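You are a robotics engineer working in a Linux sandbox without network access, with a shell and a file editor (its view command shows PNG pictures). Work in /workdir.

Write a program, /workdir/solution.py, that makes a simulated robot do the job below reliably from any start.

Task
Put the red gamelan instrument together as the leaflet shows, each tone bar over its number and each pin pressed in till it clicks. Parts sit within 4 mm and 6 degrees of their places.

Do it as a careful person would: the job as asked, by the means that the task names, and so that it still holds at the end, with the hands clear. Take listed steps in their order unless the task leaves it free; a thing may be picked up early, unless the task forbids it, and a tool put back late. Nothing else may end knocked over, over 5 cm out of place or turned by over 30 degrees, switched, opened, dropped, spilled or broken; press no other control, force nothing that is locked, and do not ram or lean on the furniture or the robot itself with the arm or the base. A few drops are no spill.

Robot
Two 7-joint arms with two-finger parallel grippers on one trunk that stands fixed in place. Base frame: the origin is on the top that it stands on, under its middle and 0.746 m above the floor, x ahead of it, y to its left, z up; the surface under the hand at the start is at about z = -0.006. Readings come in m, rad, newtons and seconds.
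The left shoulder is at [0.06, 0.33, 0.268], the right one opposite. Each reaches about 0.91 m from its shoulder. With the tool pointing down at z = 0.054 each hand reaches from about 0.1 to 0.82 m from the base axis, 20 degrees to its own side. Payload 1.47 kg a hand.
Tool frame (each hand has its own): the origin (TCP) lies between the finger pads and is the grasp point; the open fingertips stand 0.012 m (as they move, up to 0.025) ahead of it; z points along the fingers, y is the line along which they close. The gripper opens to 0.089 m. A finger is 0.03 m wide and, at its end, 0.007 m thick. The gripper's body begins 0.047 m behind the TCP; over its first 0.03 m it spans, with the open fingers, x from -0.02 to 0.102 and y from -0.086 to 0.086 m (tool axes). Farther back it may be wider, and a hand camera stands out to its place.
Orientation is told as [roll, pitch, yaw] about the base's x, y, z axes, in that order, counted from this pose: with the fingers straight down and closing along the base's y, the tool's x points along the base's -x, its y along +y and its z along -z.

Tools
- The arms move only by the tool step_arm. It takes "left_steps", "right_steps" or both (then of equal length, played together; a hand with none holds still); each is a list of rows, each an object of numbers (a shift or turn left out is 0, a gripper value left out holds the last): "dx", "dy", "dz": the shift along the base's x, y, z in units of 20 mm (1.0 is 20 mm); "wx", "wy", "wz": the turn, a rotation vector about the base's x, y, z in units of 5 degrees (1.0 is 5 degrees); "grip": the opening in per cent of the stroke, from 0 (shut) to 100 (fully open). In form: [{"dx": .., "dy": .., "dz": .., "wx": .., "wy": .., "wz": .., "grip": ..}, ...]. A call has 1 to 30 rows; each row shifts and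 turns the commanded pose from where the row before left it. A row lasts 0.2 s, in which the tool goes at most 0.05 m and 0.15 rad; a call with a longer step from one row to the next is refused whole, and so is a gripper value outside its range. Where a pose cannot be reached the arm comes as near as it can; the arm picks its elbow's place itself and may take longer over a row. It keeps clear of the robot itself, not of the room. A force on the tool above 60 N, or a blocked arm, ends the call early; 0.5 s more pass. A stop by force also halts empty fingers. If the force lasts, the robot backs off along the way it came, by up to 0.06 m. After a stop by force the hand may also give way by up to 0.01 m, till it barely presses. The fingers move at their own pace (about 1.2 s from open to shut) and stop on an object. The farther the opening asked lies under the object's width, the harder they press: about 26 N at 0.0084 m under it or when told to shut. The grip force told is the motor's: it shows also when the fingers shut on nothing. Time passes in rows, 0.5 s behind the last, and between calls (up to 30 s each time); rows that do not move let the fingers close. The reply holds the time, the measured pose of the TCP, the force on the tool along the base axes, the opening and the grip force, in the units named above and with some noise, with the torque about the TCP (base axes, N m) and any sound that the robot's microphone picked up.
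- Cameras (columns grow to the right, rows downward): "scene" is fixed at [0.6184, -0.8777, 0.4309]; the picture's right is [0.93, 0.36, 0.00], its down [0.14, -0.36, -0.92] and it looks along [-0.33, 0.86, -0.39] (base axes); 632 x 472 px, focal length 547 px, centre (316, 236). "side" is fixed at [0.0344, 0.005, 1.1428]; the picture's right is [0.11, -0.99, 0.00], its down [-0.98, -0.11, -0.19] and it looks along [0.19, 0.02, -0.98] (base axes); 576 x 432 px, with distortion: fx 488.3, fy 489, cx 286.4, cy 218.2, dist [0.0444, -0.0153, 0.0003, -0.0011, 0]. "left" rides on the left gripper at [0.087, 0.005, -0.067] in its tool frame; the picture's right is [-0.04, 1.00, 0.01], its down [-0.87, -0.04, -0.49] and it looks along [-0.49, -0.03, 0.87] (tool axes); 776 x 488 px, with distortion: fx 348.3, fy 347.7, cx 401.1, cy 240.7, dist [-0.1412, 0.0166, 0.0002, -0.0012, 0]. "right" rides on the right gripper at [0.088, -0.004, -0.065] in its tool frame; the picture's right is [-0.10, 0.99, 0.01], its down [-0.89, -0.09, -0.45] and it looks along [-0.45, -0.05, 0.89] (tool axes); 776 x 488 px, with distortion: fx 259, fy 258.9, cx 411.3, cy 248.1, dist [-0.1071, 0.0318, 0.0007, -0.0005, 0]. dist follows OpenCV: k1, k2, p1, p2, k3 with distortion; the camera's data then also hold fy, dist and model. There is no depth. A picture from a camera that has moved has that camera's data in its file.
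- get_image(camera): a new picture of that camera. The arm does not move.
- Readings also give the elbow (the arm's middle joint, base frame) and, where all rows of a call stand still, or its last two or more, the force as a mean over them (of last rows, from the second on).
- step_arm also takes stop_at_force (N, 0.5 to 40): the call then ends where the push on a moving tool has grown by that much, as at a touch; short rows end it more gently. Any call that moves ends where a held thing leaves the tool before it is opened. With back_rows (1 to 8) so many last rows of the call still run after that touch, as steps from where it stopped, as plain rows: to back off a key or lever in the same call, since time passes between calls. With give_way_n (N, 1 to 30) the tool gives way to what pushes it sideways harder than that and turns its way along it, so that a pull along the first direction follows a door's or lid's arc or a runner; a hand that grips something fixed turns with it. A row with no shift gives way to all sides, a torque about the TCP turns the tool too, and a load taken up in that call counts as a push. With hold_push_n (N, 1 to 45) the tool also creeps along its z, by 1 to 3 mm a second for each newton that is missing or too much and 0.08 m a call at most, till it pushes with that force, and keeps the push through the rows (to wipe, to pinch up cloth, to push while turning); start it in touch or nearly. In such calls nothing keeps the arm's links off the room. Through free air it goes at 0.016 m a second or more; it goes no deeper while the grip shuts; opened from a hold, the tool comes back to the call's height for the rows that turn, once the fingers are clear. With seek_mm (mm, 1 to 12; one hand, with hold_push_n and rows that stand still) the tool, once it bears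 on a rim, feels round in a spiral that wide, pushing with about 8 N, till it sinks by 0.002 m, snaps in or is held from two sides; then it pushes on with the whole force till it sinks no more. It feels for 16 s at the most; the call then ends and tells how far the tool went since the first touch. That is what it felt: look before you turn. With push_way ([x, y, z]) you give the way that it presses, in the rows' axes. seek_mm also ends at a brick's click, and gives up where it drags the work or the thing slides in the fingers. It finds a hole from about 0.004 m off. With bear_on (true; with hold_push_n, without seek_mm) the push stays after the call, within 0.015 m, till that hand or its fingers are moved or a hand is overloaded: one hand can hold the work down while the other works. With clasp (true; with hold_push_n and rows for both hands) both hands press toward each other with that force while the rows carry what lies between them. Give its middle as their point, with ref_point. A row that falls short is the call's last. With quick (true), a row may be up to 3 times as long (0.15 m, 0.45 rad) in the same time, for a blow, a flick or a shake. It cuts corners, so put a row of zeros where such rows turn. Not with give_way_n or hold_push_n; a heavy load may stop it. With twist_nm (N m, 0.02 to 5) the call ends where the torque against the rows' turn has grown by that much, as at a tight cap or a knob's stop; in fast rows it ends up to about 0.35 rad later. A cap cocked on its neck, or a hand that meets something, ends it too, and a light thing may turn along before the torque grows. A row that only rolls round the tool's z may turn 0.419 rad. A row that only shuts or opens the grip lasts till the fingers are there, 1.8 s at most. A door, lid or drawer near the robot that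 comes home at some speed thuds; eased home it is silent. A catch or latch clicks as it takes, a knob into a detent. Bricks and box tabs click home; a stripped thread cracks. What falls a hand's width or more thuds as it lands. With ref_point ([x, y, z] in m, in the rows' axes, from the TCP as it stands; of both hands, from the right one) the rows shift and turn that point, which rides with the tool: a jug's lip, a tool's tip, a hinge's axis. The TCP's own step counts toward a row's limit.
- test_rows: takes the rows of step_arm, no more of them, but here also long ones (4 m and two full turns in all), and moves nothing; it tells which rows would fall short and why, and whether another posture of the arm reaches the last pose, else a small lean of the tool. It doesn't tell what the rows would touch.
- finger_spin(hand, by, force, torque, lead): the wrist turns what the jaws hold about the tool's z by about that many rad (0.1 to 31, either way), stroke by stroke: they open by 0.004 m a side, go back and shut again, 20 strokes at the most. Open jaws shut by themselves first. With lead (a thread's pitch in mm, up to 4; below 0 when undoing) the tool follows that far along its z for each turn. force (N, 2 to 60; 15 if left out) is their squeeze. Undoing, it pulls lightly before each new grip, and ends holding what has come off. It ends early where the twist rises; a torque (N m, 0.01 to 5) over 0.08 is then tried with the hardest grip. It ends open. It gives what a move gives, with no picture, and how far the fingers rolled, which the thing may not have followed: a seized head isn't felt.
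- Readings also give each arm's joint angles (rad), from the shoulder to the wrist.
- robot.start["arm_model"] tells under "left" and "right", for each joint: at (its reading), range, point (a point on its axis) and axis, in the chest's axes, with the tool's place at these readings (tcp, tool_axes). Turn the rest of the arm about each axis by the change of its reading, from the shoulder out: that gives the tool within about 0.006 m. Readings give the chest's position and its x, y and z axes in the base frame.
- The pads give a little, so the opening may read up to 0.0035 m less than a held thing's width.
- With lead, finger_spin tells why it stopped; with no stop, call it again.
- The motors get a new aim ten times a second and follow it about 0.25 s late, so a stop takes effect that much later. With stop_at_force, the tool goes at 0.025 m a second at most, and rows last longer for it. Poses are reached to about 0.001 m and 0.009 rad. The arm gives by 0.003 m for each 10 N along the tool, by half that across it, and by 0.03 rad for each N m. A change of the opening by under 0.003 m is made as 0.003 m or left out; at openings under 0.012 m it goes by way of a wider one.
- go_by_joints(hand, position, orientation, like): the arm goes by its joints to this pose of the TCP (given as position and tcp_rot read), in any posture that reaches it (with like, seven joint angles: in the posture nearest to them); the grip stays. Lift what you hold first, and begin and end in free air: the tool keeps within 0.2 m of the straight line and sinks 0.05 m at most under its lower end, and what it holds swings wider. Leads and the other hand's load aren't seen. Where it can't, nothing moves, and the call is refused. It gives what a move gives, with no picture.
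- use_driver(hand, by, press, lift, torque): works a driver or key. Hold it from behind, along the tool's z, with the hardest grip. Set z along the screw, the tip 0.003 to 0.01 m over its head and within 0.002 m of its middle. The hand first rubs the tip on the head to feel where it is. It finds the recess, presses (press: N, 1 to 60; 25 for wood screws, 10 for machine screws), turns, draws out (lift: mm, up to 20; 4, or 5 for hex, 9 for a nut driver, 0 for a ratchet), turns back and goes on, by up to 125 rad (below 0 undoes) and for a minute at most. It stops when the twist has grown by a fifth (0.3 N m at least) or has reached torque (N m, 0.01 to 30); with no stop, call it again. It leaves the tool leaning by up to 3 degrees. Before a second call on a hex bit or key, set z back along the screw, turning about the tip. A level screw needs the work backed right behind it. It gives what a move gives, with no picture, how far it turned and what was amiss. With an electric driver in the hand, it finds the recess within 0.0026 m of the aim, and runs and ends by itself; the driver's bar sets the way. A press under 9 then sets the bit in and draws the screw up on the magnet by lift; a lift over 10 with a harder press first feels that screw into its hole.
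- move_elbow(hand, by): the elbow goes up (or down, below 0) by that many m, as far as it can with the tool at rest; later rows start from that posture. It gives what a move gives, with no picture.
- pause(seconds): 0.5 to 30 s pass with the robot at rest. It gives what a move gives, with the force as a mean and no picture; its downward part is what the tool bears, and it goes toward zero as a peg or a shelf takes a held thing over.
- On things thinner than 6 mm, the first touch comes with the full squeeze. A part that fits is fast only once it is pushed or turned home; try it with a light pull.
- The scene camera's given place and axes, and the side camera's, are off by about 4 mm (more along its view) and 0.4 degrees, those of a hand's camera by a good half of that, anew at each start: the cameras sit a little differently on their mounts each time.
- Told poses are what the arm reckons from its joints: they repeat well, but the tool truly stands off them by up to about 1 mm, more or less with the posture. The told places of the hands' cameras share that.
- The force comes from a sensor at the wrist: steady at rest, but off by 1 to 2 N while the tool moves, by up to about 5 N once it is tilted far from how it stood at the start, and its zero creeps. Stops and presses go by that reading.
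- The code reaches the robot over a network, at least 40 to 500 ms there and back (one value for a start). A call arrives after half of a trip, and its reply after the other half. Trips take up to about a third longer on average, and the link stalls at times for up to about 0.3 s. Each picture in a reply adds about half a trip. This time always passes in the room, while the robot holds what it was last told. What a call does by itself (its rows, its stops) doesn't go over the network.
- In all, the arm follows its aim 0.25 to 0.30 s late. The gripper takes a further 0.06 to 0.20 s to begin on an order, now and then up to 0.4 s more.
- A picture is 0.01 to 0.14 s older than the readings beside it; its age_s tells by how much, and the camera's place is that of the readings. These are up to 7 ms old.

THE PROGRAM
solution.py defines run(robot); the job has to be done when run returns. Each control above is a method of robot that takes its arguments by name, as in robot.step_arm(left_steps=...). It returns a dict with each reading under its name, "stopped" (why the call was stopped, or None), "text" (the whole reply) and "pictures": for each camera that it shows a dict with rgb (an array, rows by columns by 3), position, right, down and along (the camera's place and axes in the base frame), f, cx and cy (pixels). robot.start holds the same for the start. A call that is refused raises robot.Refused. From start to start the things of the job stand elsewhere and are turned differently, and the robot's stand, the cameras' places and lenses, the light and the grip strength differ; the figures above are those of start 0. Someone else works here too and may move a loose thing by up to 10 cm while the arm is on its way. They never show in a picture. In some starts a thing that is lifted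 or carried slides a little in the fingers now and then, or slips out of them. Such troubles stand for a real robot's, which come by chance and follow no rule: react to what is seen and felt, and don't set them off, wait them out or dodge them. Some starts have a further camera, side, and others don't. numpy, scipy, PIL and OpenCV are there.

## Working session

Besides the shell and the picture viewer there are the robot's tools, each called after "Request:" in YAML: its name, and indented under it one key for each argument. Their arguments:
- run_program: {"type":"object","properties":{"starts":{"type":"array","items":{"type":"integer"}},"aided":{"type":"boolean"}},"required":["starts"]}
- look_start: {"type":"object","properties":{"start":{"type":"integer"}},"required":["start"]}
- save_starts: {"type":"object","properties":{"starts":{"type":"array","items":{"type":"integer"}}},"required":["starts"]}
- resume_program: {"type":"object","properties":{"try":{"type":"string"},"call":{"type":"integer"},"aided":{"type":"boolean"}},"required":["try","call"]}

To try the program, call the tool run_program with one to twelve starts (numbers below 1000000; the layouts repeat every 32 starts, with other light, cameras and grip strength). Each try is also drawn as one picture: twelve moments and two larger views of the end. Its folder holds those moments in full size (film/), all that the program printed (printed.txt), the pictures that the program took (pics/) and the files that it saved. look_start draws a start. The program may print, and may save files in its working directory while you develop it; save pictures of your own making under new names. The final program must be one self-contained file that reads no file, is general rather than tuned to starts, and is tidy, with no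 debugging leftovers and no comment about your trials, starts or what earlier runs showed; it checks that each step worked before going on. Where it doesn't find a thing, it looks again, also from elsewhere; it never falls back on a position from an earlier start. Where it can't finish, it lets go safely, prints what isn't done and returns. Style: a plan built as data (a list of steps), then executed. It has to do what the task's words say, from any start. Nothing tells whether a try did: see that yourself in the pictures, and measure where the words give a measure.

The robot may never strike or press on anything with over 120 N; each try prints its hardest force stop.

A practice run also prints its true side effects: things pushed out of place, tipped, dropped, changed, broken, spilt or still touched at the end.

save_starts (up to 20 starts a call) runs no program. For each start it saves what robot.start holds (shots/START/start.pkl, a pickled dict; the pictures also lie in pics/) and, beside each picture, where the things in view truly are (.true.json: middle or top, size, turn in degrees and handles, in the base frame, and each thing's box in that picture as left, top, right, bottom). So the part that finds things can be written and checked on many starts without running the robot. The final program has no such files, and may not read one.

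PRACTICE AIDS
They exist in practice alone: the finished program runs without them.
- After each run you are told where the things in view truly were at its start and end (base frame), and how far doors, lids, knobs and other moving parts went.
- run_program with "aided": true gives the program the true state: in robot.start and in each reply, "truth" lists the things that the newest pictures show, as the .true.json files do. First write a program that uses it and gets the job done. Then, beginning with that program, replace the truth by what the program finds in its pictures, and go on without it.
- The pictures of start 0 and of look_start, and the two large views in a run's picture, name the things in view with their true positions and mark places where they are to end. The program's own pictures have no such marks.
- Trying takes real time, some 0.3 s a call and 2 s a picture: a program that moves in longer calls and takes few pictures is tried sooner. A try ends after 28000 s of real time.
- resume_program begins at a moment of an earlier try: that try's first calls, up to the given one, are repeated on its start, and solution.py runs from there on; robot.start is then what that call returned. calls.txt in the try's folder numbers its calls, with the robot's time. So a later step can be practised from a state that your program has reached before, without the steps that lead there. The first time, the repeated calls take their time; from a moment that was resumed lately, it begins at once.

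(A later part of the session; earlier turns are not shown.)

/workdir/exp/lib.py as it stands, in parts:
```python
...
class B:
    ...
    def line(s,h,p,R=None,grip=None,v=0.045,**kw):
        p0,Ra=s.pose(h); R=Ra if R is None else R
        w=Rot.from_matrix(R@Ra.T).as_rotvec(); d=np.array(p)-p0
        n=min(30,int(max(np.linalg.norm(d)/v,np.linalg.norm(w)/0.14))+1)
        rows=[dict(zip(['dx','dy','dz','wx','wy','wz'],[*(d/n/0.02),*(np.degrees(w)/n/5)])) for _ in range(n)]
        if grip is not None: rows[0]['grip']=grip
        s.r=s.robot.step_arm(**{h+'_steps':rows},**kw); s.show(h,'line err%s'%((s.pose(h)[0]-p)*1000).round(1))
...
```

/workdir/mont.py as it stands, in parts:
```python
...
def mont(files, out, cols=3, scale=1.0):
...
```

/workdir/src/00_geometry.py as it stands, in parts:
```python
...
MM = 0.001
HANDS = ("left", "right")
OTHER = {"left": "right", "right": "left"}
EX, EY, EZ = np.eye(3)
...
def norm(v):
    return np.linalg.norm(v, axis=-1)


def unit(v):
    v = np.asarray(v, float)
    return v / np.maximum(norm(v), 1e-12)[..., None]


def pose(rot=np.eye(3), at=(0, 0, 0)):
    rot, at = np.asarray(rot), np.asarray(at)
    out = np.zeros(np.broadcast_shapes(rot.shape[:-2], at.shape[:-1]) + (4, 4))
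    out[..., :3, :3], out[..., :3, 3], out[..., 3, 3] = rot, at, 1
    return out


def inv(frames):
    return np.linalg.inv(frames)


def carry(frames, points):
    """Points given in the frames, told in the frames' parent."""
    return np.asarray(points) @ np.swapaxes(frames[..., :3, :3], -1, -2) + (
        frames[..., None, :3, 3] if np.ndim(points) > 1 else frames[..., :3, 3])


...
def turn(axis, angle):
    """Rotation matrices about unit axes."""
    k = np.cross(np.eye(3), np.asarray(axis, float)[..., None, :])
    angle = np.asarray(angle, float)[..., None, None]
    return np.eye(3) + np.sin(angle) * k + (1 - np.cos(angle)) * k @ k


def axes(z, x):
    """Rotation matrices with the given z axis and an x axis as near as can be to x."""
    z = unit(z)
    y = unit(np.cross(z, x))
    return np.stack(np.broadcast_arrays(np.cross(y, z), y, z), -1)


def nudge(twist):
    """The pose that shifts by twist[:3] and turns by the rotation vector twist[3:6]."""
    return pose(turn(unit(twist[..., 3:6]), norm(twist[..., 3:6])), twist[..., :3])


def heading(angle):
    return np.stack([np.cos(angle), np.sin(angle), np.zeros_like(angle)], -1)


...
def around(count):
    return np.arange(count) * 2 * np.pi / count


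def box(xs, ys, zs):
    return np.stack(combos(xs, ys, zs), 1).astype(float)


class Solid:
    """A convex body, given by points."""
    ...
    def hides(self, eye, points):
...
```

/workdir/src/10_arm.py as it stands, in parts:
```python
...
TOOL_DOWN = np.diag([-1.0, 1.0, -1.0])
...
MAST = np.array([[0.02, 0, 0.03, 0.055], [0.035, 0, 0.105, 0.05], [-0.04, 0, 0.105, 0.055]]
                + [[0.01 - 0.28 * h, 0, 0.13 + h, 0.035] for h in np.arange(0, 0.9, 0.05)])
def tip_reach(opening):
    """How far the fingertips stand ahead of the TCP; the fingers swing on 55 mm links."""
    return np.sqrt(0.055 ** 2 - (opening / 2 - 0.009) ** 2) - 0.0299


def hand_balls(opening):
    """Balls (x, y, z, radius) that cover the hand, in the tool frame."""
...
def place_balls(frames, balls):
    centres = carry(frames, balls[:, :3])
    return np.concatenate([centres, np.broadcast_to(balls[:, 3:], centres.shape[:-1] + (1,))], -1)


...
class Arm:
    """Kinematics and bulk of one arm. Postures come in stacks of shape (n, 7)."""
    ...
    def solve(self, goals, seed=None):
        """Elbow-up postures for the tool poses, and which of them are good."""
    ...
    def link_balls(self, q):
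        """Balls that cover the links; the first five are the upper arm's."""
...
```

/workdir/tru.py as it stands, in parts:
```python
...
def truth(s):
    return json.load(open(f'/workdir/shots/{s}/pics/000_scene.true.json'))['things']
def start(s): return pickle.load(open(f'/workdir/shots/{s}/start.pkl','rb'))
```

```bash
cd /workdir && cat src/10_arm.py && cat exp/x.py && cat cam.py mont.py tru.py
```

```text
# --------------------------------------------------------------------------
# The robot's body
# --------------------------------------------------------------------------

TOOL_DOWN = np.diag([-1.0, 1.0, -1.0])
STROKE = 0.089
FINGER_HALF = 0.0155
MAST = np.array([[0.02, 0, 0.03, 0.055], [0.035, 0, 0.105, 0.05], [-0.04, 0, 0.105, 0.055]]
                + [[0.01 - 0.28 * h, 0, 0.13 + h, 0.035] for h in np.arange(0, 0.9, 0.05)])


def tip_reach(opening):
    """How far the fingertips stand ahead of the TCP; the fingers swing on 55 mm links."""
    return np.sqrt(0.055 ** 2 - (opening / 2 - 0.009) ** 2) - 0.0299


def hand_balls(opening):
    """Balls (x, y, z, radius) that cover the hand, in the tool frame."""
    half = opening / 2
    pairs = [(0, half + 0.005, tip_reach(opening) - 0.012, 0.019), (0, half + 0.018, -0.022, 0.023),
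             (0, 0.042 + 0.66 * half, -0.052, 0.02), (0.005, 0.025, -0.075, 0.037), (0, 0.015, -0.125, 0.042)]
    single = [(0, 0, -0.18, 0.05), (-0.042, 0, -0.103, 0.027), (0.094, 0, -0.083, 0.025), (0.06, 0, -0.11, 0.018)]
    return np.array([(x, side * y, z, r) for x, y, z, r in pairs for side in (1, -1)] + single)


def place_balls(frames, balls):
    centres = carry(frames, balls[:, :3])
    return np.concatenate([centres, np.broadcast_to(balls[:, 3:], centres.shape[:-1] + (1,))], -1)


def ball_gap(a, b):
    """The least gap between two sets of balls."""
    a, b = a[..., :, None, :], b[..., None, :, :]
    return (norm(a[..., :3] - b[..., :3]) - a[..., 3] - b[..., 3]).min((-1, -2))


class Arm:
    """Kinematics and bulk of one arm. Postures come in stacks of shape (n, 7)."""

    def __init__(self, name, start):
        model, chest = start["arm_model"][name], np.array(start["chest position"])
        self.at, self.range = np.array(model["at"]), np.array(model["range"])
        self.points, self.axes = np.array(model["point"]) + chest, unit(model["axis"])
        tool_axes = np.array(model["tool_axes"])
        self.tool = pose(axes(tool_axes[2], tool_axes[0]), np.array(model["tcp"]) + chest)
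        self.sense = np.sign(self.axes[0, 2])
        self.shoulder = self.points[0]
        self.column = np.array([[*self.shoulder[:2], z, 0.056] for z in np.arange(0, 0.29, 0.04)])

    def chain(self, q):
        """The tool's pose, and each joint's point and axis."""
        link, points, joint_axes = np.tile(np.eye(4), (len(q), 1, 1)), [], []
        for point, axis, angle in zip(self.points, self.axes, (q - self.at).T):
            points.append(carry(link, point))
            joint_axes.append(link[:, :3, :3] @ axis)
            rot = turn(axis, angle)
            link = link @ pose(rot, point - rot @ point)
        return link @ self.tool, np.stack(points, 1), np.stack(joint_axes, 1)

    def solve(self, goals, seed=None):
        """Elbow-up postures for the tool poses, and which of them are good."""
        if seed is None:
            wrist = carry(goals, -0.25 * EZ) - self.shoulder
            q = np.tile([0, -0.1, 0, 2.0, 0, 1.1, 0], (len(goals), 1)).astype(float)
            q[:, 0] = self.sense * np.arctan2(wrist[:, 1], wrist[:, 0])
        else:
            q = np.array(np.broadcast_to(seed, (len(goals), 7)))
        moving, todo = [0, 1, 3, 4, 5], np.arange(len(q))
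        for _ in range(30):
            tool, points, joint_axes = self.chain(q[todo])
            tcp, z = tool[:, None, :3, 3], tool[:, None, :3, 2]
            error = np.concatenate([goals[todo, :3, 3] - tcp[:, 0], 0.3 * (goals[todo, :3, 2] - z[:, 0])], 1)
            jac = np.concatenate([np.cross(joint_axes, tcp - points), 0.3 * np.cross(joint_axes, z)], 2)[:, moving]
            step = np.linalg.solve(jac @ jac.transpose(0, 2, 1) + 1e-4 * np.eye(5), jac @ error[..., None])[..., 0]
            q[np.ix_(todo, moving)] += step / np.maximum(1, np.abs(step).max(1, keepdims=True) / 0.35)
            q[:, :6] = np.clip(q[:, :6], self.range[:6, 0] + 0.12, self.range[:6, 1] - 0.12)
            todo = todo[norm(error) > 2e-4]
            if not len(todo):
                break
        tool, _, joint_axes = self.chain(q)
        have, want = tool[:, :3, 0], goals[:, :3, 0]
        q[:, 6] += np.arctan2(np.sum(np.cross(have, want) * joint_axes[:, 6], 1), np.sum(have * want, 1))
        if seed is None:
            q[:, 6] = (q[:, 6] + np.pi) % (2 * np.pi) - np.pi
        good = (np.abs(q[:, 6]) < self.range[6, 1] - 0.12) & (q[:, 3] > 0.75)
        good &= (np.abs(q[:, 5]) > 0.2) | (np.abs(q[:, 4]) < 0.2)
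        good[todo] = False
        return q, good

    def link_balls(self, q):
        """Balls that cover the links; the first five are the upper arm's."""
        _, p, a = self.chain(q)
        upper, fore = p[:, 2] - p[:, 1], self.sense * a[:, 4]
        balls = [(p[:, 1] + 0.06 * a[:, 1], 0.06), (p[:, 1] + 0.2 * upper + 0.065 * a[:, 1], 0.055),
                 (p[:, 1] + 0.4 * upper + 0.03 * a[:, 1], 0.075), (p[:, 1] + 0.62 * upper, 0.055),
                 (p[:, 1] + 0.82 * upper - 0.015 * a[:, 3], 0.055), (p[:, 3], 0.06), (p[:, 3] - 0.06 * a[:, 3], 0.055),
                 (p[:, 4] - 0.26 * fore - 0.04 * a[:, 3], 0.065), (p[:, 4] - 0.18 * fore, 0.05),
                 (p[:, 4] - 0.1 * fore - 0.02 * a[:, 5], 0.06), (p[:, 4], 0.055), (p[:, 4] - 0.045 * a[:, 5], 0.05),
                 (p[:, 6] - 0.09 * self.sense * a[:, 6], 0.055)]
        return np.stack([np.c_[centre, np.full(len(q), radius)] for centre, radius in balls], 1)


import pickle,time
class X:
    def __init__(s,robot):
        s.robot=robot; s.r=robot.start; s.arms={h:Arm(h,s.r) for h in HANDS}; s.log=[]; s.out=open('out.txt','w')
        s.mount={}
        for h in HANDS:
            c=s.r['pictures'][h]; s.mount[h]=inv(s.tool(h))@pose(axes(c['along'],c['right']),c['position'])
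        s.ty=s.r['truth'][0]['centre'][1]; s.tx=s.r['truth'][0]['centre'][0]
    def tool(s,h): return pose(Rotation.from_euler('xyz',s.r[h+'_tcp_rot']).as_matrix()@TOOL_DOWN,s.r[h+'_position'])
    def q(s,h): return np.array(s.r[h+'_joint angles'])
    def balls(s,h,q):
        a=s.arms[h]; return a.link_balls(q),place_balls(a.chain(q)[0],hand_balls(0.089))
    def gap(s,h,q):
        L,H=s.balls(h,q); A=np.concatenate([L,H],1); o=OTHER[h]
        oL,oH=s.balls(o,s.q(o)[None]); 
        g=[ball_gap(A,np.concatenate([oL[0],oH[0],s.arms[o].column,MAST])),ball_gap(H,s.arms[h].column),ball_gap(H,L[:,:5]),(A[...,2]-A[...,3]).min(1)-0.12,
           s.ty+0.72-(A[...,1]+A[...,3]).max(1), (np.maximum(s.tx+0.3-A[...,0],np.minimum(A[...,2]-0.28,s.tx+0.44-A[...,0]))-A[...,3]).min(1)]
        return np.min(g,0)
    def go(s,h,q):
        T=s.arms[h].chain(q[None])[0][0]
        try: s.r=s.robot.go_by_joints(hand=h,position=T[:3,3].tolist(),orientation=Rotation.from_matrix(T[:3,:3]@TOOL_DOWN).as_euler('xyz').tolist(),like=q.tolist())
        except s.robot.Refused as e: print('REFUSED',h,q.round(2),e); return False
        print(h,s.r['time'],q.round(2),(s.q(h)-q).round(2),s.r['stopped'],file=s.out); return True
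    def best(s,h,T,extra=0):
        q,ok=s.arms[h].solve(T); ok&=s.gap(h,q)>0.01
        cost=np.abs(q-s.q(h)).max(1)+extra+1e3*~ok
        for i in np.argsort(cost)[:40]:
            if ok[i] and s.gap(h,np.linspace(s.q(h),q[i],20)[2:]).min()>0: return s.go(h,q[i])
        print('none',h); return False
    def park(s,h):
        return s.best(h,pose(axes(-EZ,heading(around(24))),[0.26,0.3 if h=='left' else -0.3,0.56]))
    def look(s,h,target,eye,tag):
        dx,dy,roll=combos([0,-.05,.05,.1],[0,-.06,.06,-.12,.12],around(12)); off=np.stack([dx,dy,0*dx],1); e=eye+off
        cam=pose(axes(target-e,heading(roll))@turn(EX,-0.15),e)
        if s.best(h,cam@inv(s.mount[h]),30*norm(off)): s.pic(h,tag)
    def pic(s,c,tag=''):
        r=s.robot.get_image(camera=c); p=r['pictures'][c]
        p.update(cam=c,tag=tag,state={k:v for k,v in s.r.items() if k not in('pictures','text','arm_model')},truth=r.get('truth')); s.log.append(p)
def rows(d,n): return [dict(zip(['dx','dy','dz'],(d/n/0.02).tolist())) for _ in range(n)]
def show(x,h,tag):
    r=x.r; known=('position','tcp_rot','contact_force','moment','gripper_width','gripper_force','joint angles','elbow','mean force')
    ex={k:v for k,v in r.items() if k not in('text','time','truth','pictures','chest position','chest axes') and not k.endswith(known) and v is not None and 'allow' not in k}
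    print(tag,h,r['time'],r[h+'_position'],'F',r[h+'_contact_force'],'w',r[h+'_gripper_width'],r[h+'_gripper_force'],ex,file=x.out)
import numpy as np, cv2, json
def load(path):
    p=json.load(open(path.replace('.png','.json'))); p['rgb']=cv2.imread(path)[...,::-1].copy(); return p
def proj(p,X):
    X=np.asarray(X,float); R=np.array([p['right'],p['down'],p['along']]); c=(X-np.array(p['position']))@R.T
    z=np.maximum(c[...,2],1e-4); x=c[...,0]/z; y=c[...,1]/z
    k1,k2,p1,p2,k3=p.get('dist',[0]*5); r2=x*x+y*y; bad=(c[...,2]<0.01)|(r2>6); r2=np.minimum(r2,6); g=1+k1*r2+k2*r2**2+k3*r2**3
    u=p['f']*(x*g+2*p1*x*y+p2*(r2+2*x*x))+p['cx']; v=p.get('fy',p['f'])*(y*g+p1*(r2+2*y*y)+2*p2*x*y)+p['cy']
    return np.stack([np.where(bad,-1e4,u),np.where(bad,-1e4,v)],-1)
def top(p,z,x0,x1,y0,y1,res):
    xs=np.arange(x1,x0,-res); ys=np.arange(y1,y0,-res)
    X=np.stack([*np.meshgrid(xs,ys,indexing='ij'),np.full((len(xs),len(ys)),z)],-1)
    uv=proj(p,X).astype(np.float32)
    return cv2.remap(p['rgb'],uv[...,0],uv[...,1],cv2.INTER_LINEAR)
def grid(im,x0,x1,y0,y1,res,step):
    im=im.copy()
    for x in np.arange(np.ceil(x0/step)*step,x1,step):
        r=int(round((x1-x)/res)); im[min(r,im.shape[0]-1),::3]=255; cv2.putText(im,f'{x:.2f}',(0,r),0,0.4,(255,255,0),1)
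    for y in np.arange(np.ceil(y0/step)*step,y1,step):
        c=int(round((y1-y)/res)); im[::3,min(c,im.shape[1]-1)]=255; cv2.putText(im,f'{y:.2f}',(c,10),0,0.4,(255,255,0),1)
    return im
def plane(p,o,ex,ey,xr,yr,res,step=None):
    """view of plane o+x ex+y ey; x right, y up; units mm"""
    xs=np.arange(xr[0],xr[1],res); ys=np.arange(yr[1],yr[0],-res)
    X=np.array(o)+1e-3*(xs[None,:,None]*np.array(ex)+ys[:,None,None]*np.array(ey))
    uv=proj(p,X).astype(np.float32)
    im=cv2.remap(np.ascontiguousarray(p['rgb'][...,::-1]),uv[...,0],uv[...,1],cv2.INTER_CUBIC)
    if step:
        for x in np.arange(np.ceil(xr[0]/step)*step,xr[1],step):
            c=int(round((x-xr[0])/res)); im[::5,min(c,im.shape[1]-1)]=255; cv2.putText(im,f'{x:.0f}',(c,10),0,0.35,(0,255,255),1)
        for y in np.arange(np.ceil(yr[0]/step)*step,yr[1],step):
            r=int(round((yr[1]-y)/res)); im[min(r,im.shape[0]-1),::5]=255; cv2.putText(im,f'{y:.0f}',(0,r),0,0.35,(0,255,255),1)
    return im
import sys, cv2, numpy as np
def mont(files, out, cols=3, scale=1.0):
    ims=[cv2.imread(f) if isinstance(f,str) else f for f in files]
    h=max(i.shape[0] for i in ims); w=max(i.shape[1] for i in ims)
    rows=(len(ims)+cols-1)//cols
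    M=np.zeros((rows*h,cols*w,3),np.uint8)
    for k,i in enumerate(ims):
        M[(k//cols)*h:(k//cols)*h+i.shape[0],(k%cols)*w:(k%cols)*w+i.shape[1]]=i
    if scale!=1: M=cv2.resize(M,None,fx=scale,fy=scale,interpolation=cv2.INTER_AREA if scale<1 else cv2.INTER_CUBIC)
    cv2.imwrite(out,M)
if __name__=='__main__':
    mont(sys.argv[4:],sys.argv[1],int(sys.argv[2]),float(sys.argv[3]))
import json,glob,pickle
def truth(s):
    return json.load(open(f'/workdir/shots/{s}/pics/000_scene.true.json'))['things']
def start(s): return pickle.load(open(f'/workdir/shots/{s}/start.pkl','rb'))
```

```bash
cd /workdir && cat exp/e3.py | tail -30 && cat > data.py <<'E'
import pickle,glob
def logs():
    return {int(f.split('start')[1].split('/')[0]):f for f in sorted(glob.glob('/workdir/runs/00[68]_start*/log.pkl'))}
def load(s): return pickle.load(open(logs()[s],'rb'))
E
python3 -c "
from data import *; from mont import mont
L=load(0); print([(p['cam'],p['tag']) for p in L])
mont([p['rgb'][...,::-1] for p in L],'v/a.png',4,0.62)
print(L[0]['truth'])
"
```

```text
        print(h,s.r['time'],q.round(2),(s.q(h)-q).round(2),s.r['stopped'],file=s.out); return True
    def best(s,h,T,extra=0):
        q,ok=s.arms[h].solve(T); ok&=s.gap(h,q)>0.01
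        cost=np.abs(q-s.q(h)).max(1)+extra+1e3*~ok
        for i in np.argsort(cost)[:40]:
            if ok[i] and s.gap(h,np.linspace(s.q(h),q[i],20)[2:]).min()>0: return s.go(h,q[i])
        print('none',h); return False
    def park(s,h):
        return s.best(h,pose(axes(-EZ,heading(around(24))),[0.26,0.3 if h=='left' else -0.3,0.56]))
    def look(s,h,target,eye,tag):
        dx,dy,roll=combos([0,-.05,.05,.1],[0,-.06,.06,-.12,.12],around(12)); off=np.stack([dx,dy,0*dx],1); e=eye+off
        cam=pose(axes(target-e,heading(roll))@turn(EX,-0.15),e)
        if s.best(h,cam@inv(s.mount[h]),30*norm(off)): s.pic(h,tag)
    def pic(s,c,tag=''):
        r=s.robot.get_image(camera=c); p=r['pictures'][c]
        p.update(cam=c,tag=tag,state={k:v for k,v in s.r.items() if k not in('pictures','text','arm_model')},truth=r.get('truth')); s.log.append(p)
def run(robot):
    t0=time.time(); x=X(robot); c=np.array([x.tx+0.025,x.ty,0])
    x.park('right')
    for h,sg in (('left',1),('right',-1)):
        x.look(h,np.array([0.31,0.08*sg,0]),np.array([0.31,0.12*sg,0.5]),'over')
        p=np.array([c[0],np.clip(0.05*sg,c[1]-0.12,c[1]+0.12),0.2])
        q,ok=x.arms[h].solve(pose(TOOL_DOWN,p)[None]); q=q[0]
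        for a in np.array([1.9,0,-1.9])*(1 if x.q(h)[6]>0 else -1):
            q[6]=a
            if x.go(h,q): x.pic(h,'cal')
        for dx,dy in ((-0.17,0.14),(-0.15,0.42),(0.17,0.42),(0.13,0.14)):
            t=c+[dx,dy*sg,0]; x.look(h,t,t+[0,0,0.38],'survey')
        if h=='left': x.park(h)
    pickle.dump(x.log,open('log.pkl','wb')); x.out.close(); print('real',time.time()-t0,t0%1000)
[('left', 'over'), ('left', 'cal'), ('left', 'cal'), ('left', 'cal'), ('left', 'survey'), ('left', 'survey'), ('left', 'survey'), ('left', 'survey'), ('right', 'over'), ('right', 'cal'), ('right', 'cal'), ('right', 'cal'), ('right', 'survey'), ('right', 'survey'), ('right', 'survey'), ('right', 'survey')]
[{'name': 'saron trough', 'centre': [0.297, 0.015, 0.035], 'size': [0.519, 0.212, 0.083], 'yaw': -89.0, 'tilt': 0, 'foot_top_z': [-0.006, 0.077]}, {'name': 'tone bar', 'centre': [0.277, -0.403, 0.019], 'size': [0.04, 0.17, 0.008], 'yaw': 180.0, 'tilt': 0, 'foot_top_z': [0.015, 0.023]}, {'name': 'tone bar', 'centre': [0.152, 0.414, 0.017], 'size': [0.04, 0.162, 0.008], 'yaw': 179.0, 'tilt': 0, 'foot_top_z': [0.012, 0.021]}, {'name': 'tone bar', 'centre': [0.334, -0.412, 0.019], 'size': [0.04, 0.155, 0.008], 'yaw': 1.0, 'tilt': 0, 'foot_top_z': [0.015, 0.023]}, {'name': 'tone bar', 'centre': [0.304, 0.417, 0.017], 'size': [0.04, 0.147, 0.008], 'yaw': 0.0, 'tilt': 0, 'foot_top_z': [0.012, 0.021]}, {'name': 'tone bar', 'centre': [0.233, 0.411, 0.017], 'size': [0.04, 0.14, 0.008], 'yaw': -12.0, 'tilt': 0, 'foot_top_z': [0.012, 0.021]}, {'name': 'tone bar', 'centre': [0.375, 0.445, 0.017], 'size': [0.04, 0.132, 0.008], 'yaw': -3.0, 'tilt': 0, 'foot_top_z': [0.012, 0.021]}, {'name': 'tone bar', 'centre': [0.21, -0.392, 0.019], 'size': [0.04, 0.125, 0.008], 'yaw': 176.0, 'tilt': 0, 'foot_top_z':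 [0.015, 0.023]}, {'name': 'end scroll', 'centre': [0.512, 0.3, 0.015], 'size': [0.058, 0.042, 0.1], 'yaw': -77.0, 'tilt': 90, 'foot_top_z': [-0.006, 0.036]}, {'name': 'end scroll', 'centre': [0.474, -0.193, 0.051], 'size': [0.058, 0.042, 0.1], 'yaw': 112.0, 'tilt': 0, 'foot_top_z': [0.001, 0.101]}, {'name': 'wooden mallet', 'centre': [0.437, -0.363, 0.024], 'size': [0.191, 0.037, 0.037], 'yaw': -108.0, 'tilt': 0, 'foot_top_z': [0.006, 0.043]}, {'name': 'bar pin', 'centre': [0.595, 0.387, 0.002], 'size': [0.016, 0.016, 0.053], 'yaw': -128.0, 'tilt': 90, 'foot_top_z': [-0.008, 0.011]}, {'name': 'bar pin', 'centre': [0.168, 0.026, 0.002], 'size': [0.016, 0.016, 0.053], 'yaw': -86.0, 'tilt': 90, 'foot_top_z': [-0.006, 0.01]}, {'name': 'bar pin', 'centre': [0.498, 0.433, 0.002], 'size': [0.016, 0.016, 0.053], 'yaw': 137.0, 'tilt': 90, 'foot_top_z': [-0.006, 0.01]}, {'name': 'bar pin', 'centre': [0.5, -0.058, 0.002], 'size': [0.016, 0.016, 0.053], 'yaw': -115.0, 'tilt': 90, 'foot_top_z': [-0.006, 0.01]}, {'name': 'bar pin', 'centre': [0.416, 0.051, 0.002], 'size': [0.016, 0.016, 0.053], 'yaw': -159.0, 'tilt': 90, 'foot_top_z': [-0.009, 0.013]}]
```

View /workdir/v/a.png

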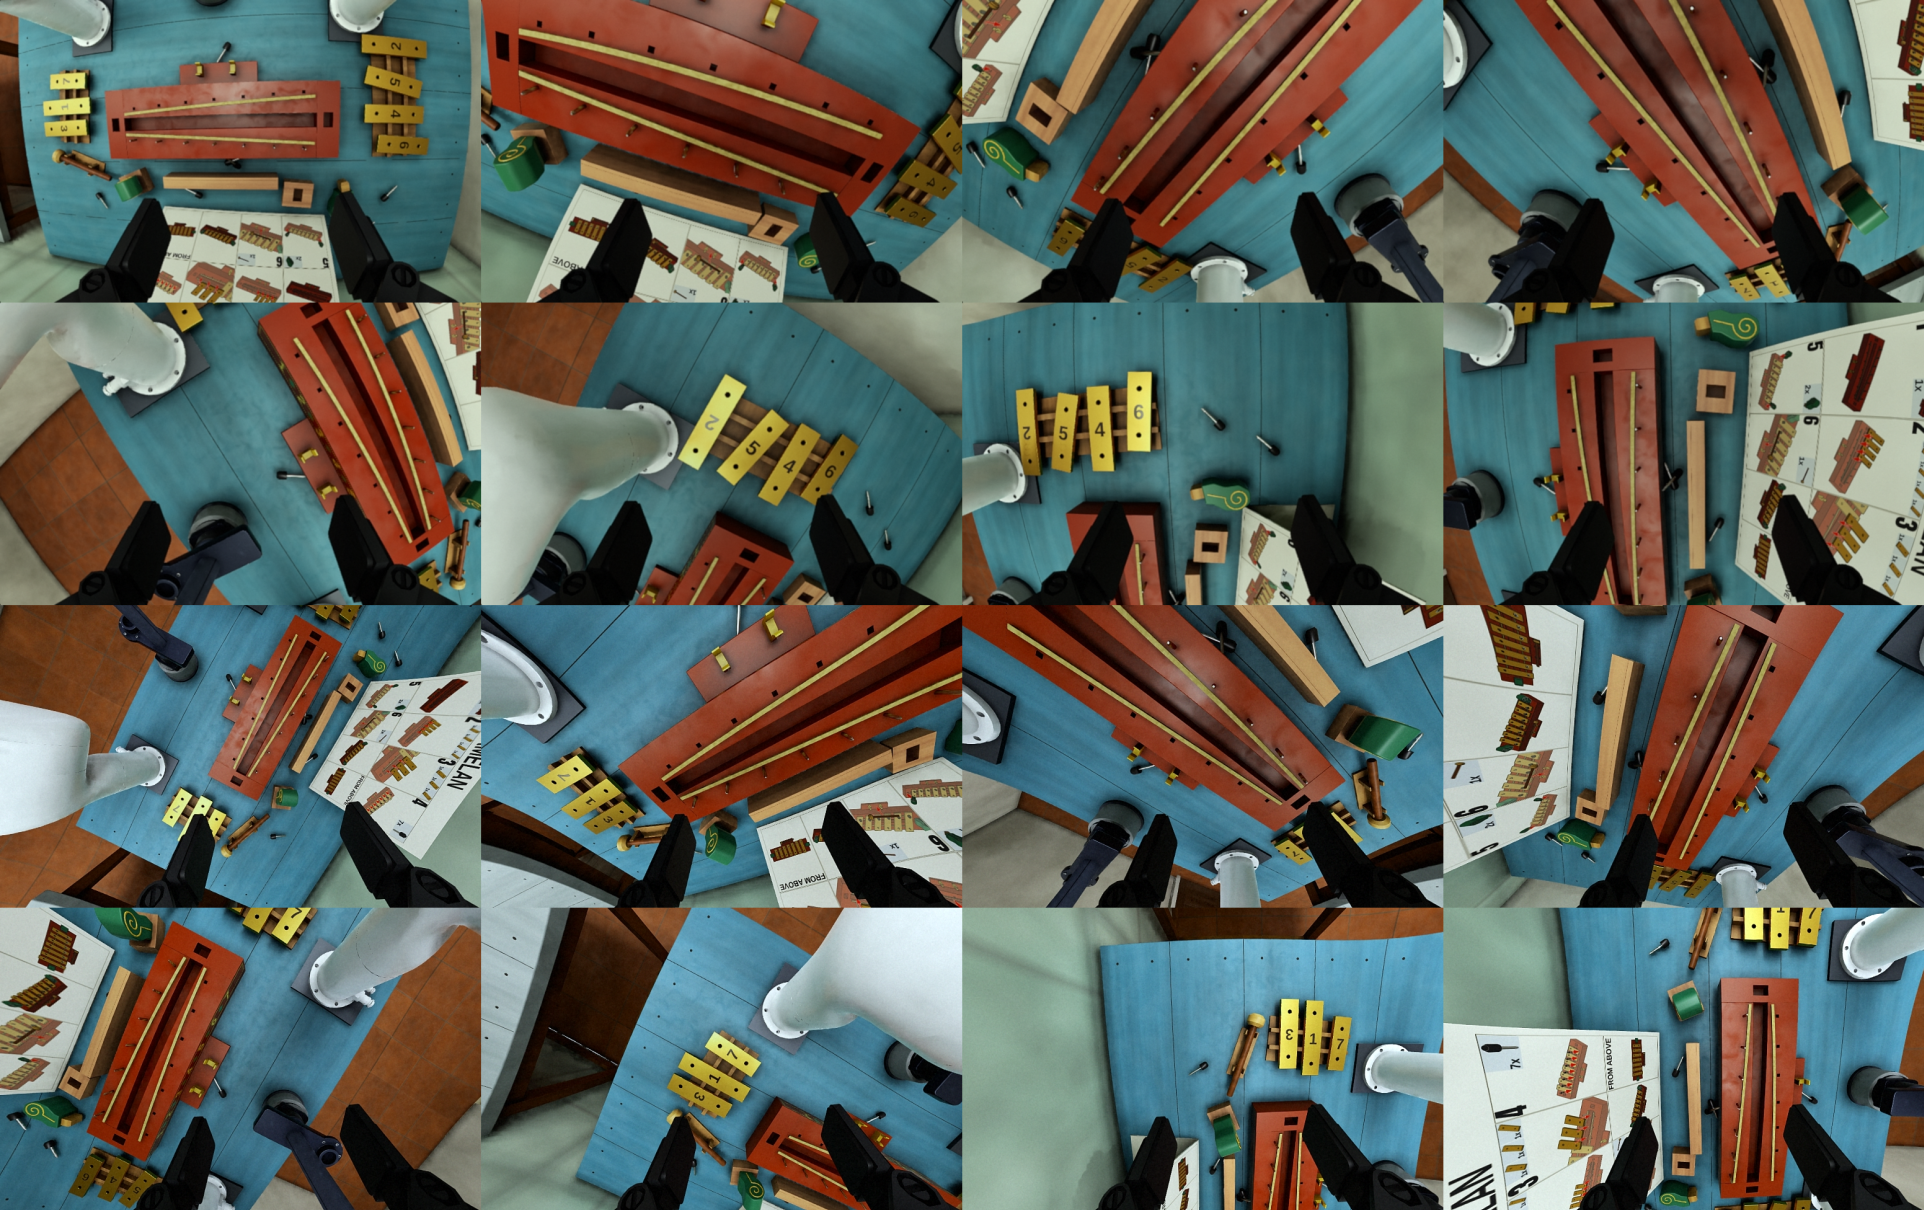

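```bash
cd /workdir && python3 -c "
from data import *; from mont import mont
ims=[]
for s in logs():
    L=load(s); o=[p for p in L if p['tag']=='over']; ims.append(o[s%2]['rgb'][...,::-1])
mont(ims,'v/a.png',4,0.62); print(list(logs()))
"
```

```text
[15, 19, 26, 9, 0, 10, 12, 14, 17, 18, 2, 22, 28, 29, 31, 7]
```

View /workdir/v/a.png

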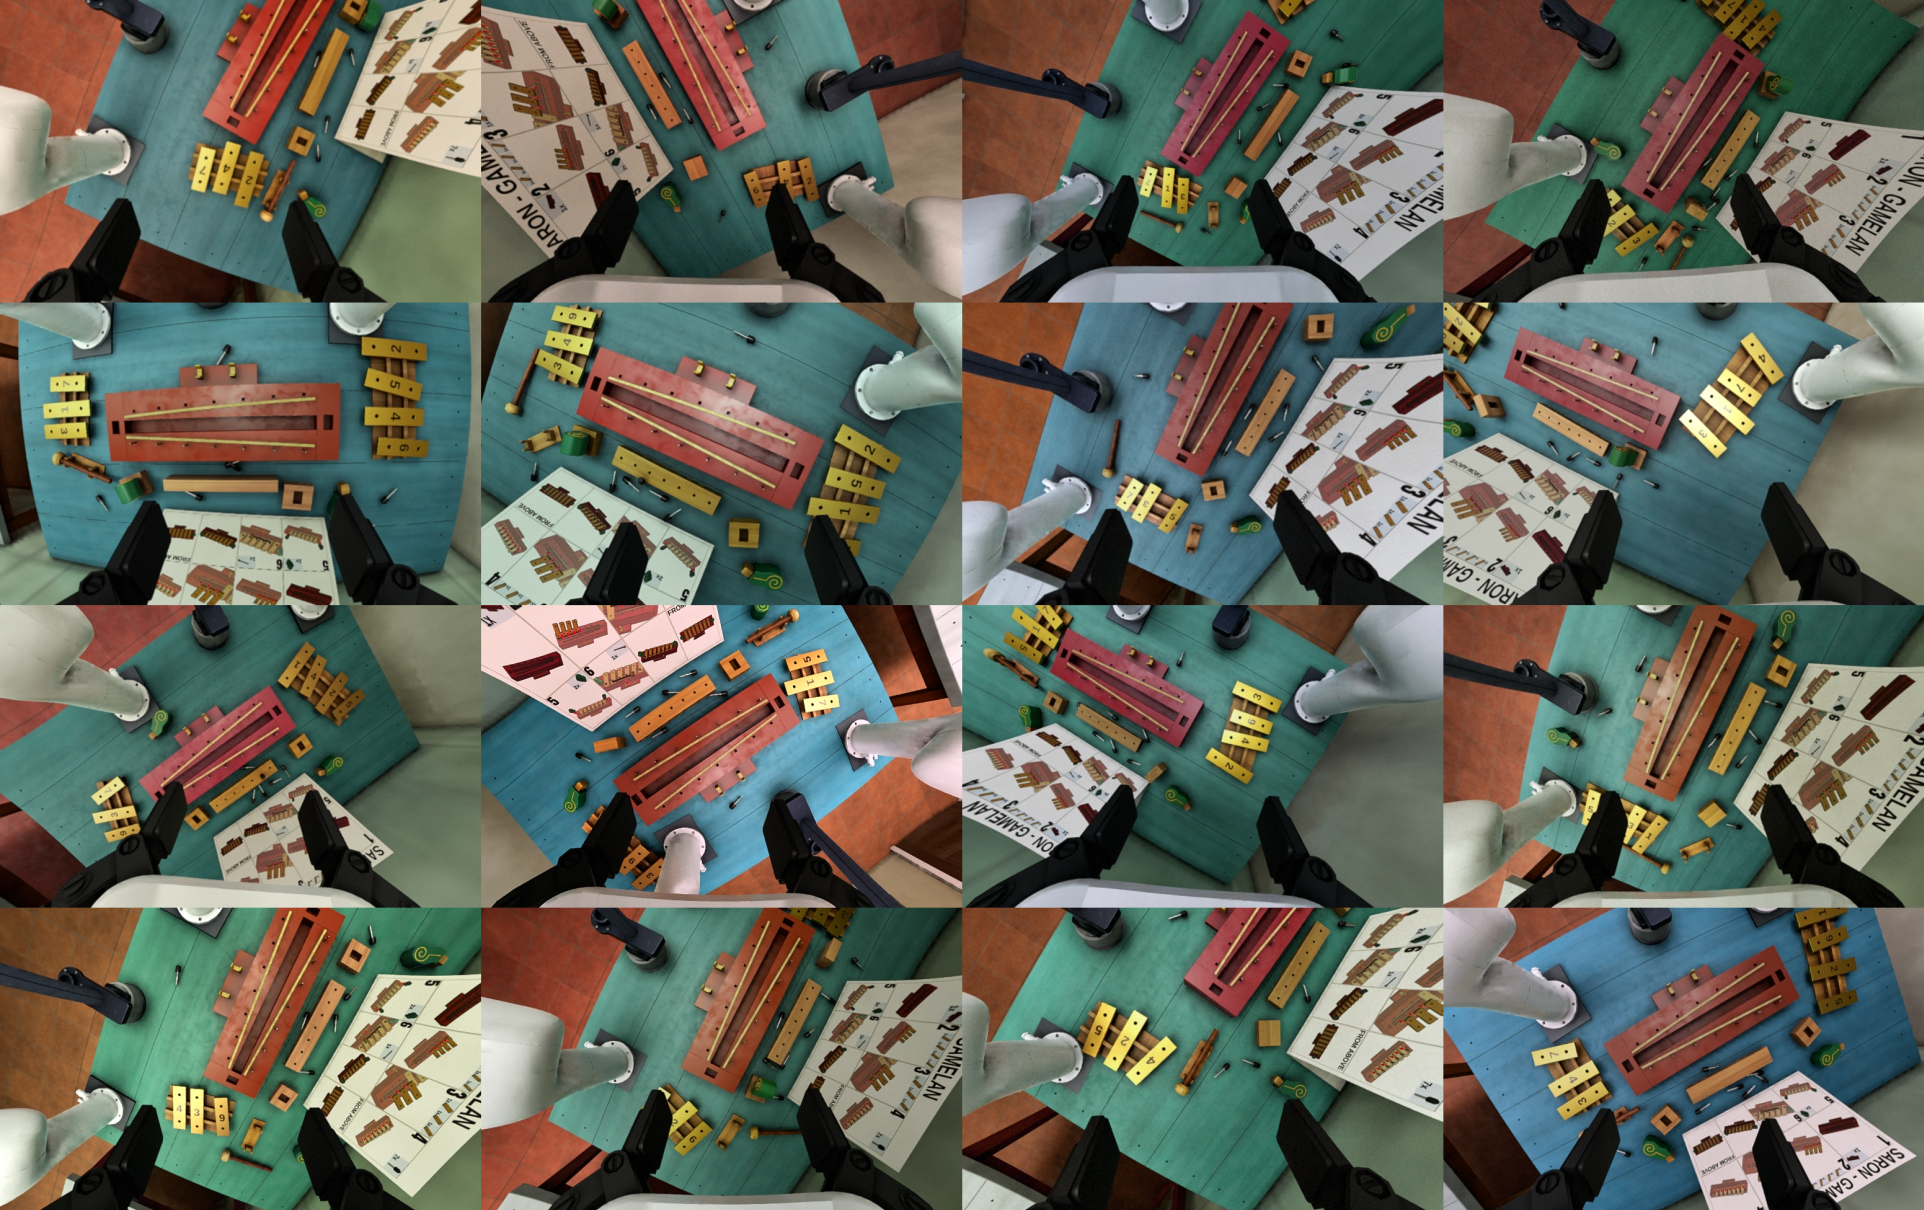

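```bash
cd /workdir && cat > src/20_view.py <<'E'
# --------------------------------------------------------------------------
# Pictures, and fitting shapes to them
# --------------------------------------------------------------------------

BRIGHT, REDNESS, YELLOWNESS = np.full(3, 1 / 3), np.array([1.0, -1, 0]), np.array([0.5, 0.5, -1])


def finger_solids(frame, opening):
    """The parts of the hand that its own camera sees, with a margin."""
    half, tip = opening / 2, tip_reach(opening)
    finger = np.concatenate([box((-0.019, 0.019), (half - 0.002, half + 0.011), [tip + 0.003]),
                             box((-0.019, 0.019), (half - 0.002, half + 0.019), [tip - 0.04])])
    link = np.concatenate([box((-0.019, 0.019), (half - 0.002, half + 0.024), [tip - 0.034]),
                           box((-0.021, 0.021), (0, 0.062 + 0.6 * half), [-0.055])])
    body = box((-0.027, 0.038), (-0.056, 0.056), (-0.044, -0.09))
    return [Solid(carry(frame, points * [1, side, 1])) for points in (finger, link) for side in (1, -1)] + [
        Solid(carry(frame, body))]


def pick(image, pixels):
    """The image's values at the pixels, interpolated."""
    flat = pixels.reshape(-1, 2).astype(np.float32)
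    padded = np.resize(flat, (len(flat) // 512 + 1, 512, 2))
    values = cv2.remap(image, padded, None, cv2.INTER_LINEAR, borderMode=cv2.BORDER_REPLICATE)
    return values.reshape((-1,) + image.shape[2:])[:len(flat)].reshape(pixels.shape[:-1] + image.shape[2:])


class View:
    """A picture with its camera, and with the solids and balls that stand in its way."""

    def __init__(self, camera, picture, solids=(), balls=np.zeros((0, 4))):
        self.camera, self.solids, self.balls = camera, list(solids), balls
        self.rgb = cv2.GaussianBlur(picture["rgb"].astype(np.float32), (0, 0), 0.6)
        self.log = np.log(self.rgb + 12)
        self.size = np.array(self.rgb.shape[1::-1])
        self.frame = pose(axes(picture["along"], picture["right"]), picture["position"])
        self.focal = np.array([picture["f"], picture.get("fy", picture["f"])])
        self.centre = np.array([picture["cx"], picture["cy"]])
        self.lens = picture.get("dist", np.zeros(5))
        r2 = np.arange(0, 6, 0.02)
        self.rim = r2[np.cumprod(1 + 3 * self.lens[0] * r2 + 5 * self.lens[1] * r2 ** 2 > 0.25) > 0][-1]

    @property
    def eye(self):
        return self.frame[:3, 3]

    def bend(self, xy):
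        k1, k2, p1, p2, k3 = self.lens
        x, y = xy[..., 0], xy[..., 1]
        r2 = x * x + y * y
        gain = 1 + r2 * (k1 + r2 * (k2 + r2 * k3)) + 2 * (p1 * y + p2 * x)
        return np.stack([x * gain + p2 * r2, y * gain + p1 * r2], -1)

    def project(self, points):
        local = (points - self.eye) @ self.frame[:3, :3]
        xy = local[..., :2] / np.maximum(local[..., 2:], 1e-4)
        inside = (xy * xy).sum(-1, keepdims=True) < self.rim
        return np.where(inside, self.bend(xy * inside) * self.focal + self.centre, -1e3)

    def rays(self, pixels):
        xy = want = (np.asarray(pixels) - self.centre) / self.focal
        for _ in range(20):
            xy = np.clip(xy + want - self.bend(xy), -2.5, 2.5)
        return unit(xy @ self.frame[:3, :2].T + self.frame[:3, 2])

    def at_height(self, pixels, z):
        rays = self.rays(pixels)
        return self.eye + rays * ((z - self.eye[2]) / np.minimum(rays[..., 2], -1e-3))[..., None]

    def sees(self, points):
        pixels = self.project(points)
        seen = np.array(np.all((pixels > 4) & (pixels < self.size - 5), -1))
        near = np.asarray(points)[seen]
        to_balls = self.balls[:, :3] - self.eye
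        along = np.clip(unit(near - self.eye) @ to_balls.T, 0, norm(near - self.eye)[:, None])
        slack = norm(to_balls) ** 2 - self.balls[:, 3] ** 2 - along * (2 * unit(near - self.eye) @ to_balls.T - along)
        seen[seen] = (slack > 0).all(1) & ~np.any([solid.hides(self.eye, near) for solid in self.solids], 0)
        return seen

    def colour(self, points):
        return pick(self.log, self.project(points))

    def grain(self, points):
        """About the length on a level surface that one pixel covers."""
        way = points - self.eye
        return norm(way) / self.focal[0] / np.sqrt(np.maximum(np.abs(unit(way)[..., 2]), 0.1))


def outline(corners, step, closed=True):
    """Short segments (n, 2, 3) along a polygon in the plane z = 0; its inside lies to their left."""
    corners = np.c_[np.asarray(corners, float), np.zeros(len(corners))]
    segments = []
    for a, b in zip(corners, np.roll(corners, -1, 0)[:len(corners) - (not closed)]):
        points = np.linspace(a, b, max(round(norm(b - a) / step), 1) + 1)
        segments.append(np.stack([points[:-1], points[1:]], 1))
    return np.concatenate(segments)


def rectangle(half_x, half_y, step):
    return outline([(-half_x, -half_y), (half_x, -half_y), (half_x, half_y), (-half_x, half_y)], step)


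def circle(radius, count):
    return outline(radius / np.cos(np.pi / count) * heading(around(count))[:, :2], 1.0)


def find_edges(view, segments, tints, reach):
    """For each segment: the nearest clear edge within reach (pixels), its normal and a weight.

    A segment's tint is the mix of colours that is higher inside; a tint of zeros takes any change.
    """
    ends = view.project(segments)
    normal = unit(ends[:, 1] - ends[:, 0])[:, ::-1] * [-1, 1]
    steps = np.arange(-reach - 1.5, reach + 1.6, 0.5)
    profile = np.sqrt(pick(view.rgb, ends.mean(1)[:, None] + steps[:, None] * normal[:, None]) + 20)
    change = profile[:, :-4] - profile[:, 4:]
    tints = np.broadcast_to(tints, (len(segments), 3))
    strength = np.where(tints.any(1)[:, None], (change * tints[:, None]).sum(-1), norm(change) / 1.7)
    before, at, after = strength[:, :-2], strength[:, 1:-1], strength[:, 2:]
    peaks = at * (at >= before) * (at > after)
    best = np.arange(len(at)), np.argmax(peaks * np.exp(-0.7 * (steps[3:-3] / reach) ** 2), 1)
    offset = steps[3:-3][best[1]] + 0.25 * (after - before)[best] / np.maximum((2 * at - before - after)[best], 1e-6)
    weight = np.clip(peaks[best] - 0.25, 0, 1) * view.sees(segments.mean(1))
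    return ends.mean(1) + (offset * (weight > 0))[:, None] * normal, normal, weight


def fit_edges(views, model, tints, spread, reaches):
    """Fits model(params, view), which gives segments, to the pictures' edges.

    The params start at zero and are expected within spread. Returns them, and the share of the
    segments in sight that lie on an edge.
    """
    spread = np.asarray(spread, float)
    params = np.zeros(len(spread))
    for reach in reaches:
        misses, slopes, weights = [], [], []
        for view in views:
            edges, normal, weight = find_edges(view, model(params, view), tints, reach)
            trials = [params, *(params + np.diag(1e-3 * spread))]
            pixels = view.project(np.array([model(trial, view).mean(1) for trial in trials]))
            miss = ((edges - pixels) * normal).sum(-1)
            misses.append(miss[0])
            slopes.append((miss[0] - miss[1:]).T * 1e3)
            weights.append(weight * (np.abs(miss[0] - miss[1:]).max(0) < 0.5))
        miss, slope, weight = (np.concatenate(v) for v in (misses, slopes, weights))
        step = np.zeros(len(spread))
        for width in np.geomspace(reach, 0.2 * reach + 0.1, 6):
            weighted = slope.T * weight / (1 + ((miss - slope @ step) / width) ** 2) ** 2
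            step = np.linalg.solve(weighted @ slope + np.eye(len(step)), weighted @ miss - params / spread)
        params = params + step * spread
    in_sight = sum(view.sees(model(params, view).mean(1)).sum() for view in views)
    return params, np.sum((weight > 0.1) & (np.abs(miss - slope @ step) < 1)) / max(in_sight, 8)


E
cat > dev.py <<'E'
import glob,pickle,sys,time
from data import *
from mont import mont
exec(compile(''.join(open(f).read() for f in sorted(glob.glob('/workdir/src/*.py'))),'all','exec'))
np.set_printoptions(precision=3,suppress=True,linewidth=170)
def tool_of(st,h): return pose(Rotation.from_euler('xyz',st[h+'_tcp_rot']).as_matrix()@TOOL_DOWN,st[h+'_position'])
def views_of(s):
    L=load(s); st0=pickle.load(open(f'/workdir/shots/{s}/start.pkl','rb')); arms={h:Arm(h,st0) for h in HANDS}; out=[]
    for p in L:
        st=p['state']; h=p['cam']; o=OTHER[h]
        balls=np.concatenate([MAST]+[a.column for a in arms.values()]+[arms[k].link_balls(np.array([st[k+'_joint angles']]))[0] for k in HANDS]+[place_balls(tool_of(st,o),hand_balls(0.089))])
        v=View(h,p,finger_solids(tool_of(st,h),st[h+'_gripper_width']),balls); v.tag=p['tag']; v.raw=p['rgb']; v.state=st; out.append(v)
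    import tru
    return out,tru.truth(s)
def draw(v,segs,scale=2,col=(255,255,255),im=None):
    if im is None: im=cv2.resize(np.ascontiguousarray(v.rgb[...,::-1].astype(np.uint8)),None,fx=scale,fy=scale,interpolation=cv2.INTER_CUBIC)
    P=((v.project(segs)+0.5)*scale-0.5)*16
    for (a,b),ok in zip(P.astype(int),v.sees(segs.mean(1))):
        if ok and a.min()>0 and b.min()>0: cv2.line(im,tuple(a),tuple(((a+b)//2)),col,1,cv2.LINE_AA,4)
    return im
def crop(v,im,p,r,scale=2,out=None):
    c=v.project(np.asarray(p))*scale; r=int(r/norm(p-v.eye)*v.focal[0]*scale)
    c=cv2.getRectSubPix(im,(2*r,2*r),tuple(np.clip(c,0,np.array(im.shape[1::-1])-1).astype(float)))
    return c if out is None else cv2.resize(c,(out,out),interpolation=cv2.INTER_CUBIC if out>2*r else cv2.INTER_AREA)
E
cat > exp/t1.py <<'E'
from dev import *
D0=np.array([245,75,200,14,222,9.2,14.2,58,54,33,3,196,45.5,22,3,2.])
names='hx hy cx cy mx mhx mhy pitch y1 y7 sh rx ry1 ry2 rw rz'.split()
def tmodel(D):
    hx,hy,cx,cy,mx,mhx,mhy,pitch,y1,y7,sh,rx,ry1,ry2,rw,rz=D
    S=[];T=[]
    def add(s,t): S.append(s);T.append(np.tile(t,(len(s),1)))
    R=np.array([1.,0,0])
    add(rectangle(245,75,15)*[hx/245,hy/75,1],R); add(rectangle(200,14,14)*[cx/200,cy/14,1],-R)
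    for k in(-1,1): add(rectangle(9,14,4)*[mhx/9,mhy/14,1]+[k*mx,0,0],-R)
    for i in range(7): add(rectangle(3,3,3)*sh/3+[(i-3)*pitch,-(y1+(y7-y1)*i/6),0],-R)
    for k in(-1,1):
        r=rectangle(196,3,14)*[rx/196,rw/3,1]; r[...,1]+=k*((ry1+ry2)/2+(ry2-ry1)/2*r[...,0]/196); add(r+[0,0,rz],[0,1,0])
    return np.concatenate(S)*MM,np.concatenate(T)
res=[]
for s in logs():
    V,tr=views_of(s); t=tr[0]; sc=t['size'][0]/0.49; yaw=np.radians(t['yaw'])
    F=pose(turn(EZ,yaw),[*t['centre'][:2],t['foot_top_z'][0]+0.0555*sc])@pose(at=[0,0.025*sc,0])
    S,T=tmodel(D0); cache={}
    def model(p,v):
        k=5+6*HANDS.index(v.camera); key=p[17:].tobytes()
        if key not in cache: cache[key]=tmodel(D0+p[17:])[0]
        return carry(v.frame@inv(nudge(p[k:k+6]))@inv(v.frame)@F@pose(turn(EZ,p[3])*(sc+p[4]),p[:3]),cache[key].reshape(-1,3)).reshape(-1,2,3)
    m=[2*MM,2*MM,3*MM,.005,.005,.005]; sp=np.ones(len(D0)); sp[7]=1e-4
    t0=time.time(); p,q=fit_edges(V,model,T,[.01,.01,.01,.03,.02]+m+m+list(sp),[8,6,4,3,2,2])
    print(s,round(q,2),p[:3]*1e3,round(p[4]*490,2),(p[5:17]*1e3).round(1),round(time.time()-t0,1)); res.append(D0+p[17:])
    if s==0: mont([draw(v,model(p,v),1) for v in V if v.tag=='cal'],'v/a.png',3,0.8)
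print(dict(zip(names,np.median(res,0).round(2).tolist())),np.std(res,0))
E
PYTHONPATH=. python3 exp/t1.py
```

```text
Traceback (most recent call last):
  File "/workdir/exp/t1.py", line 1, in <module>
    from dev import *
  File "/workdir/dev.py", line 3, in <module>
    from mont import mont
  File "/workdir/mont.py", line 1, in <module>
    import sys, cv2, numpy as np
ModuleNotFoundError: No module named 'cv2'
```

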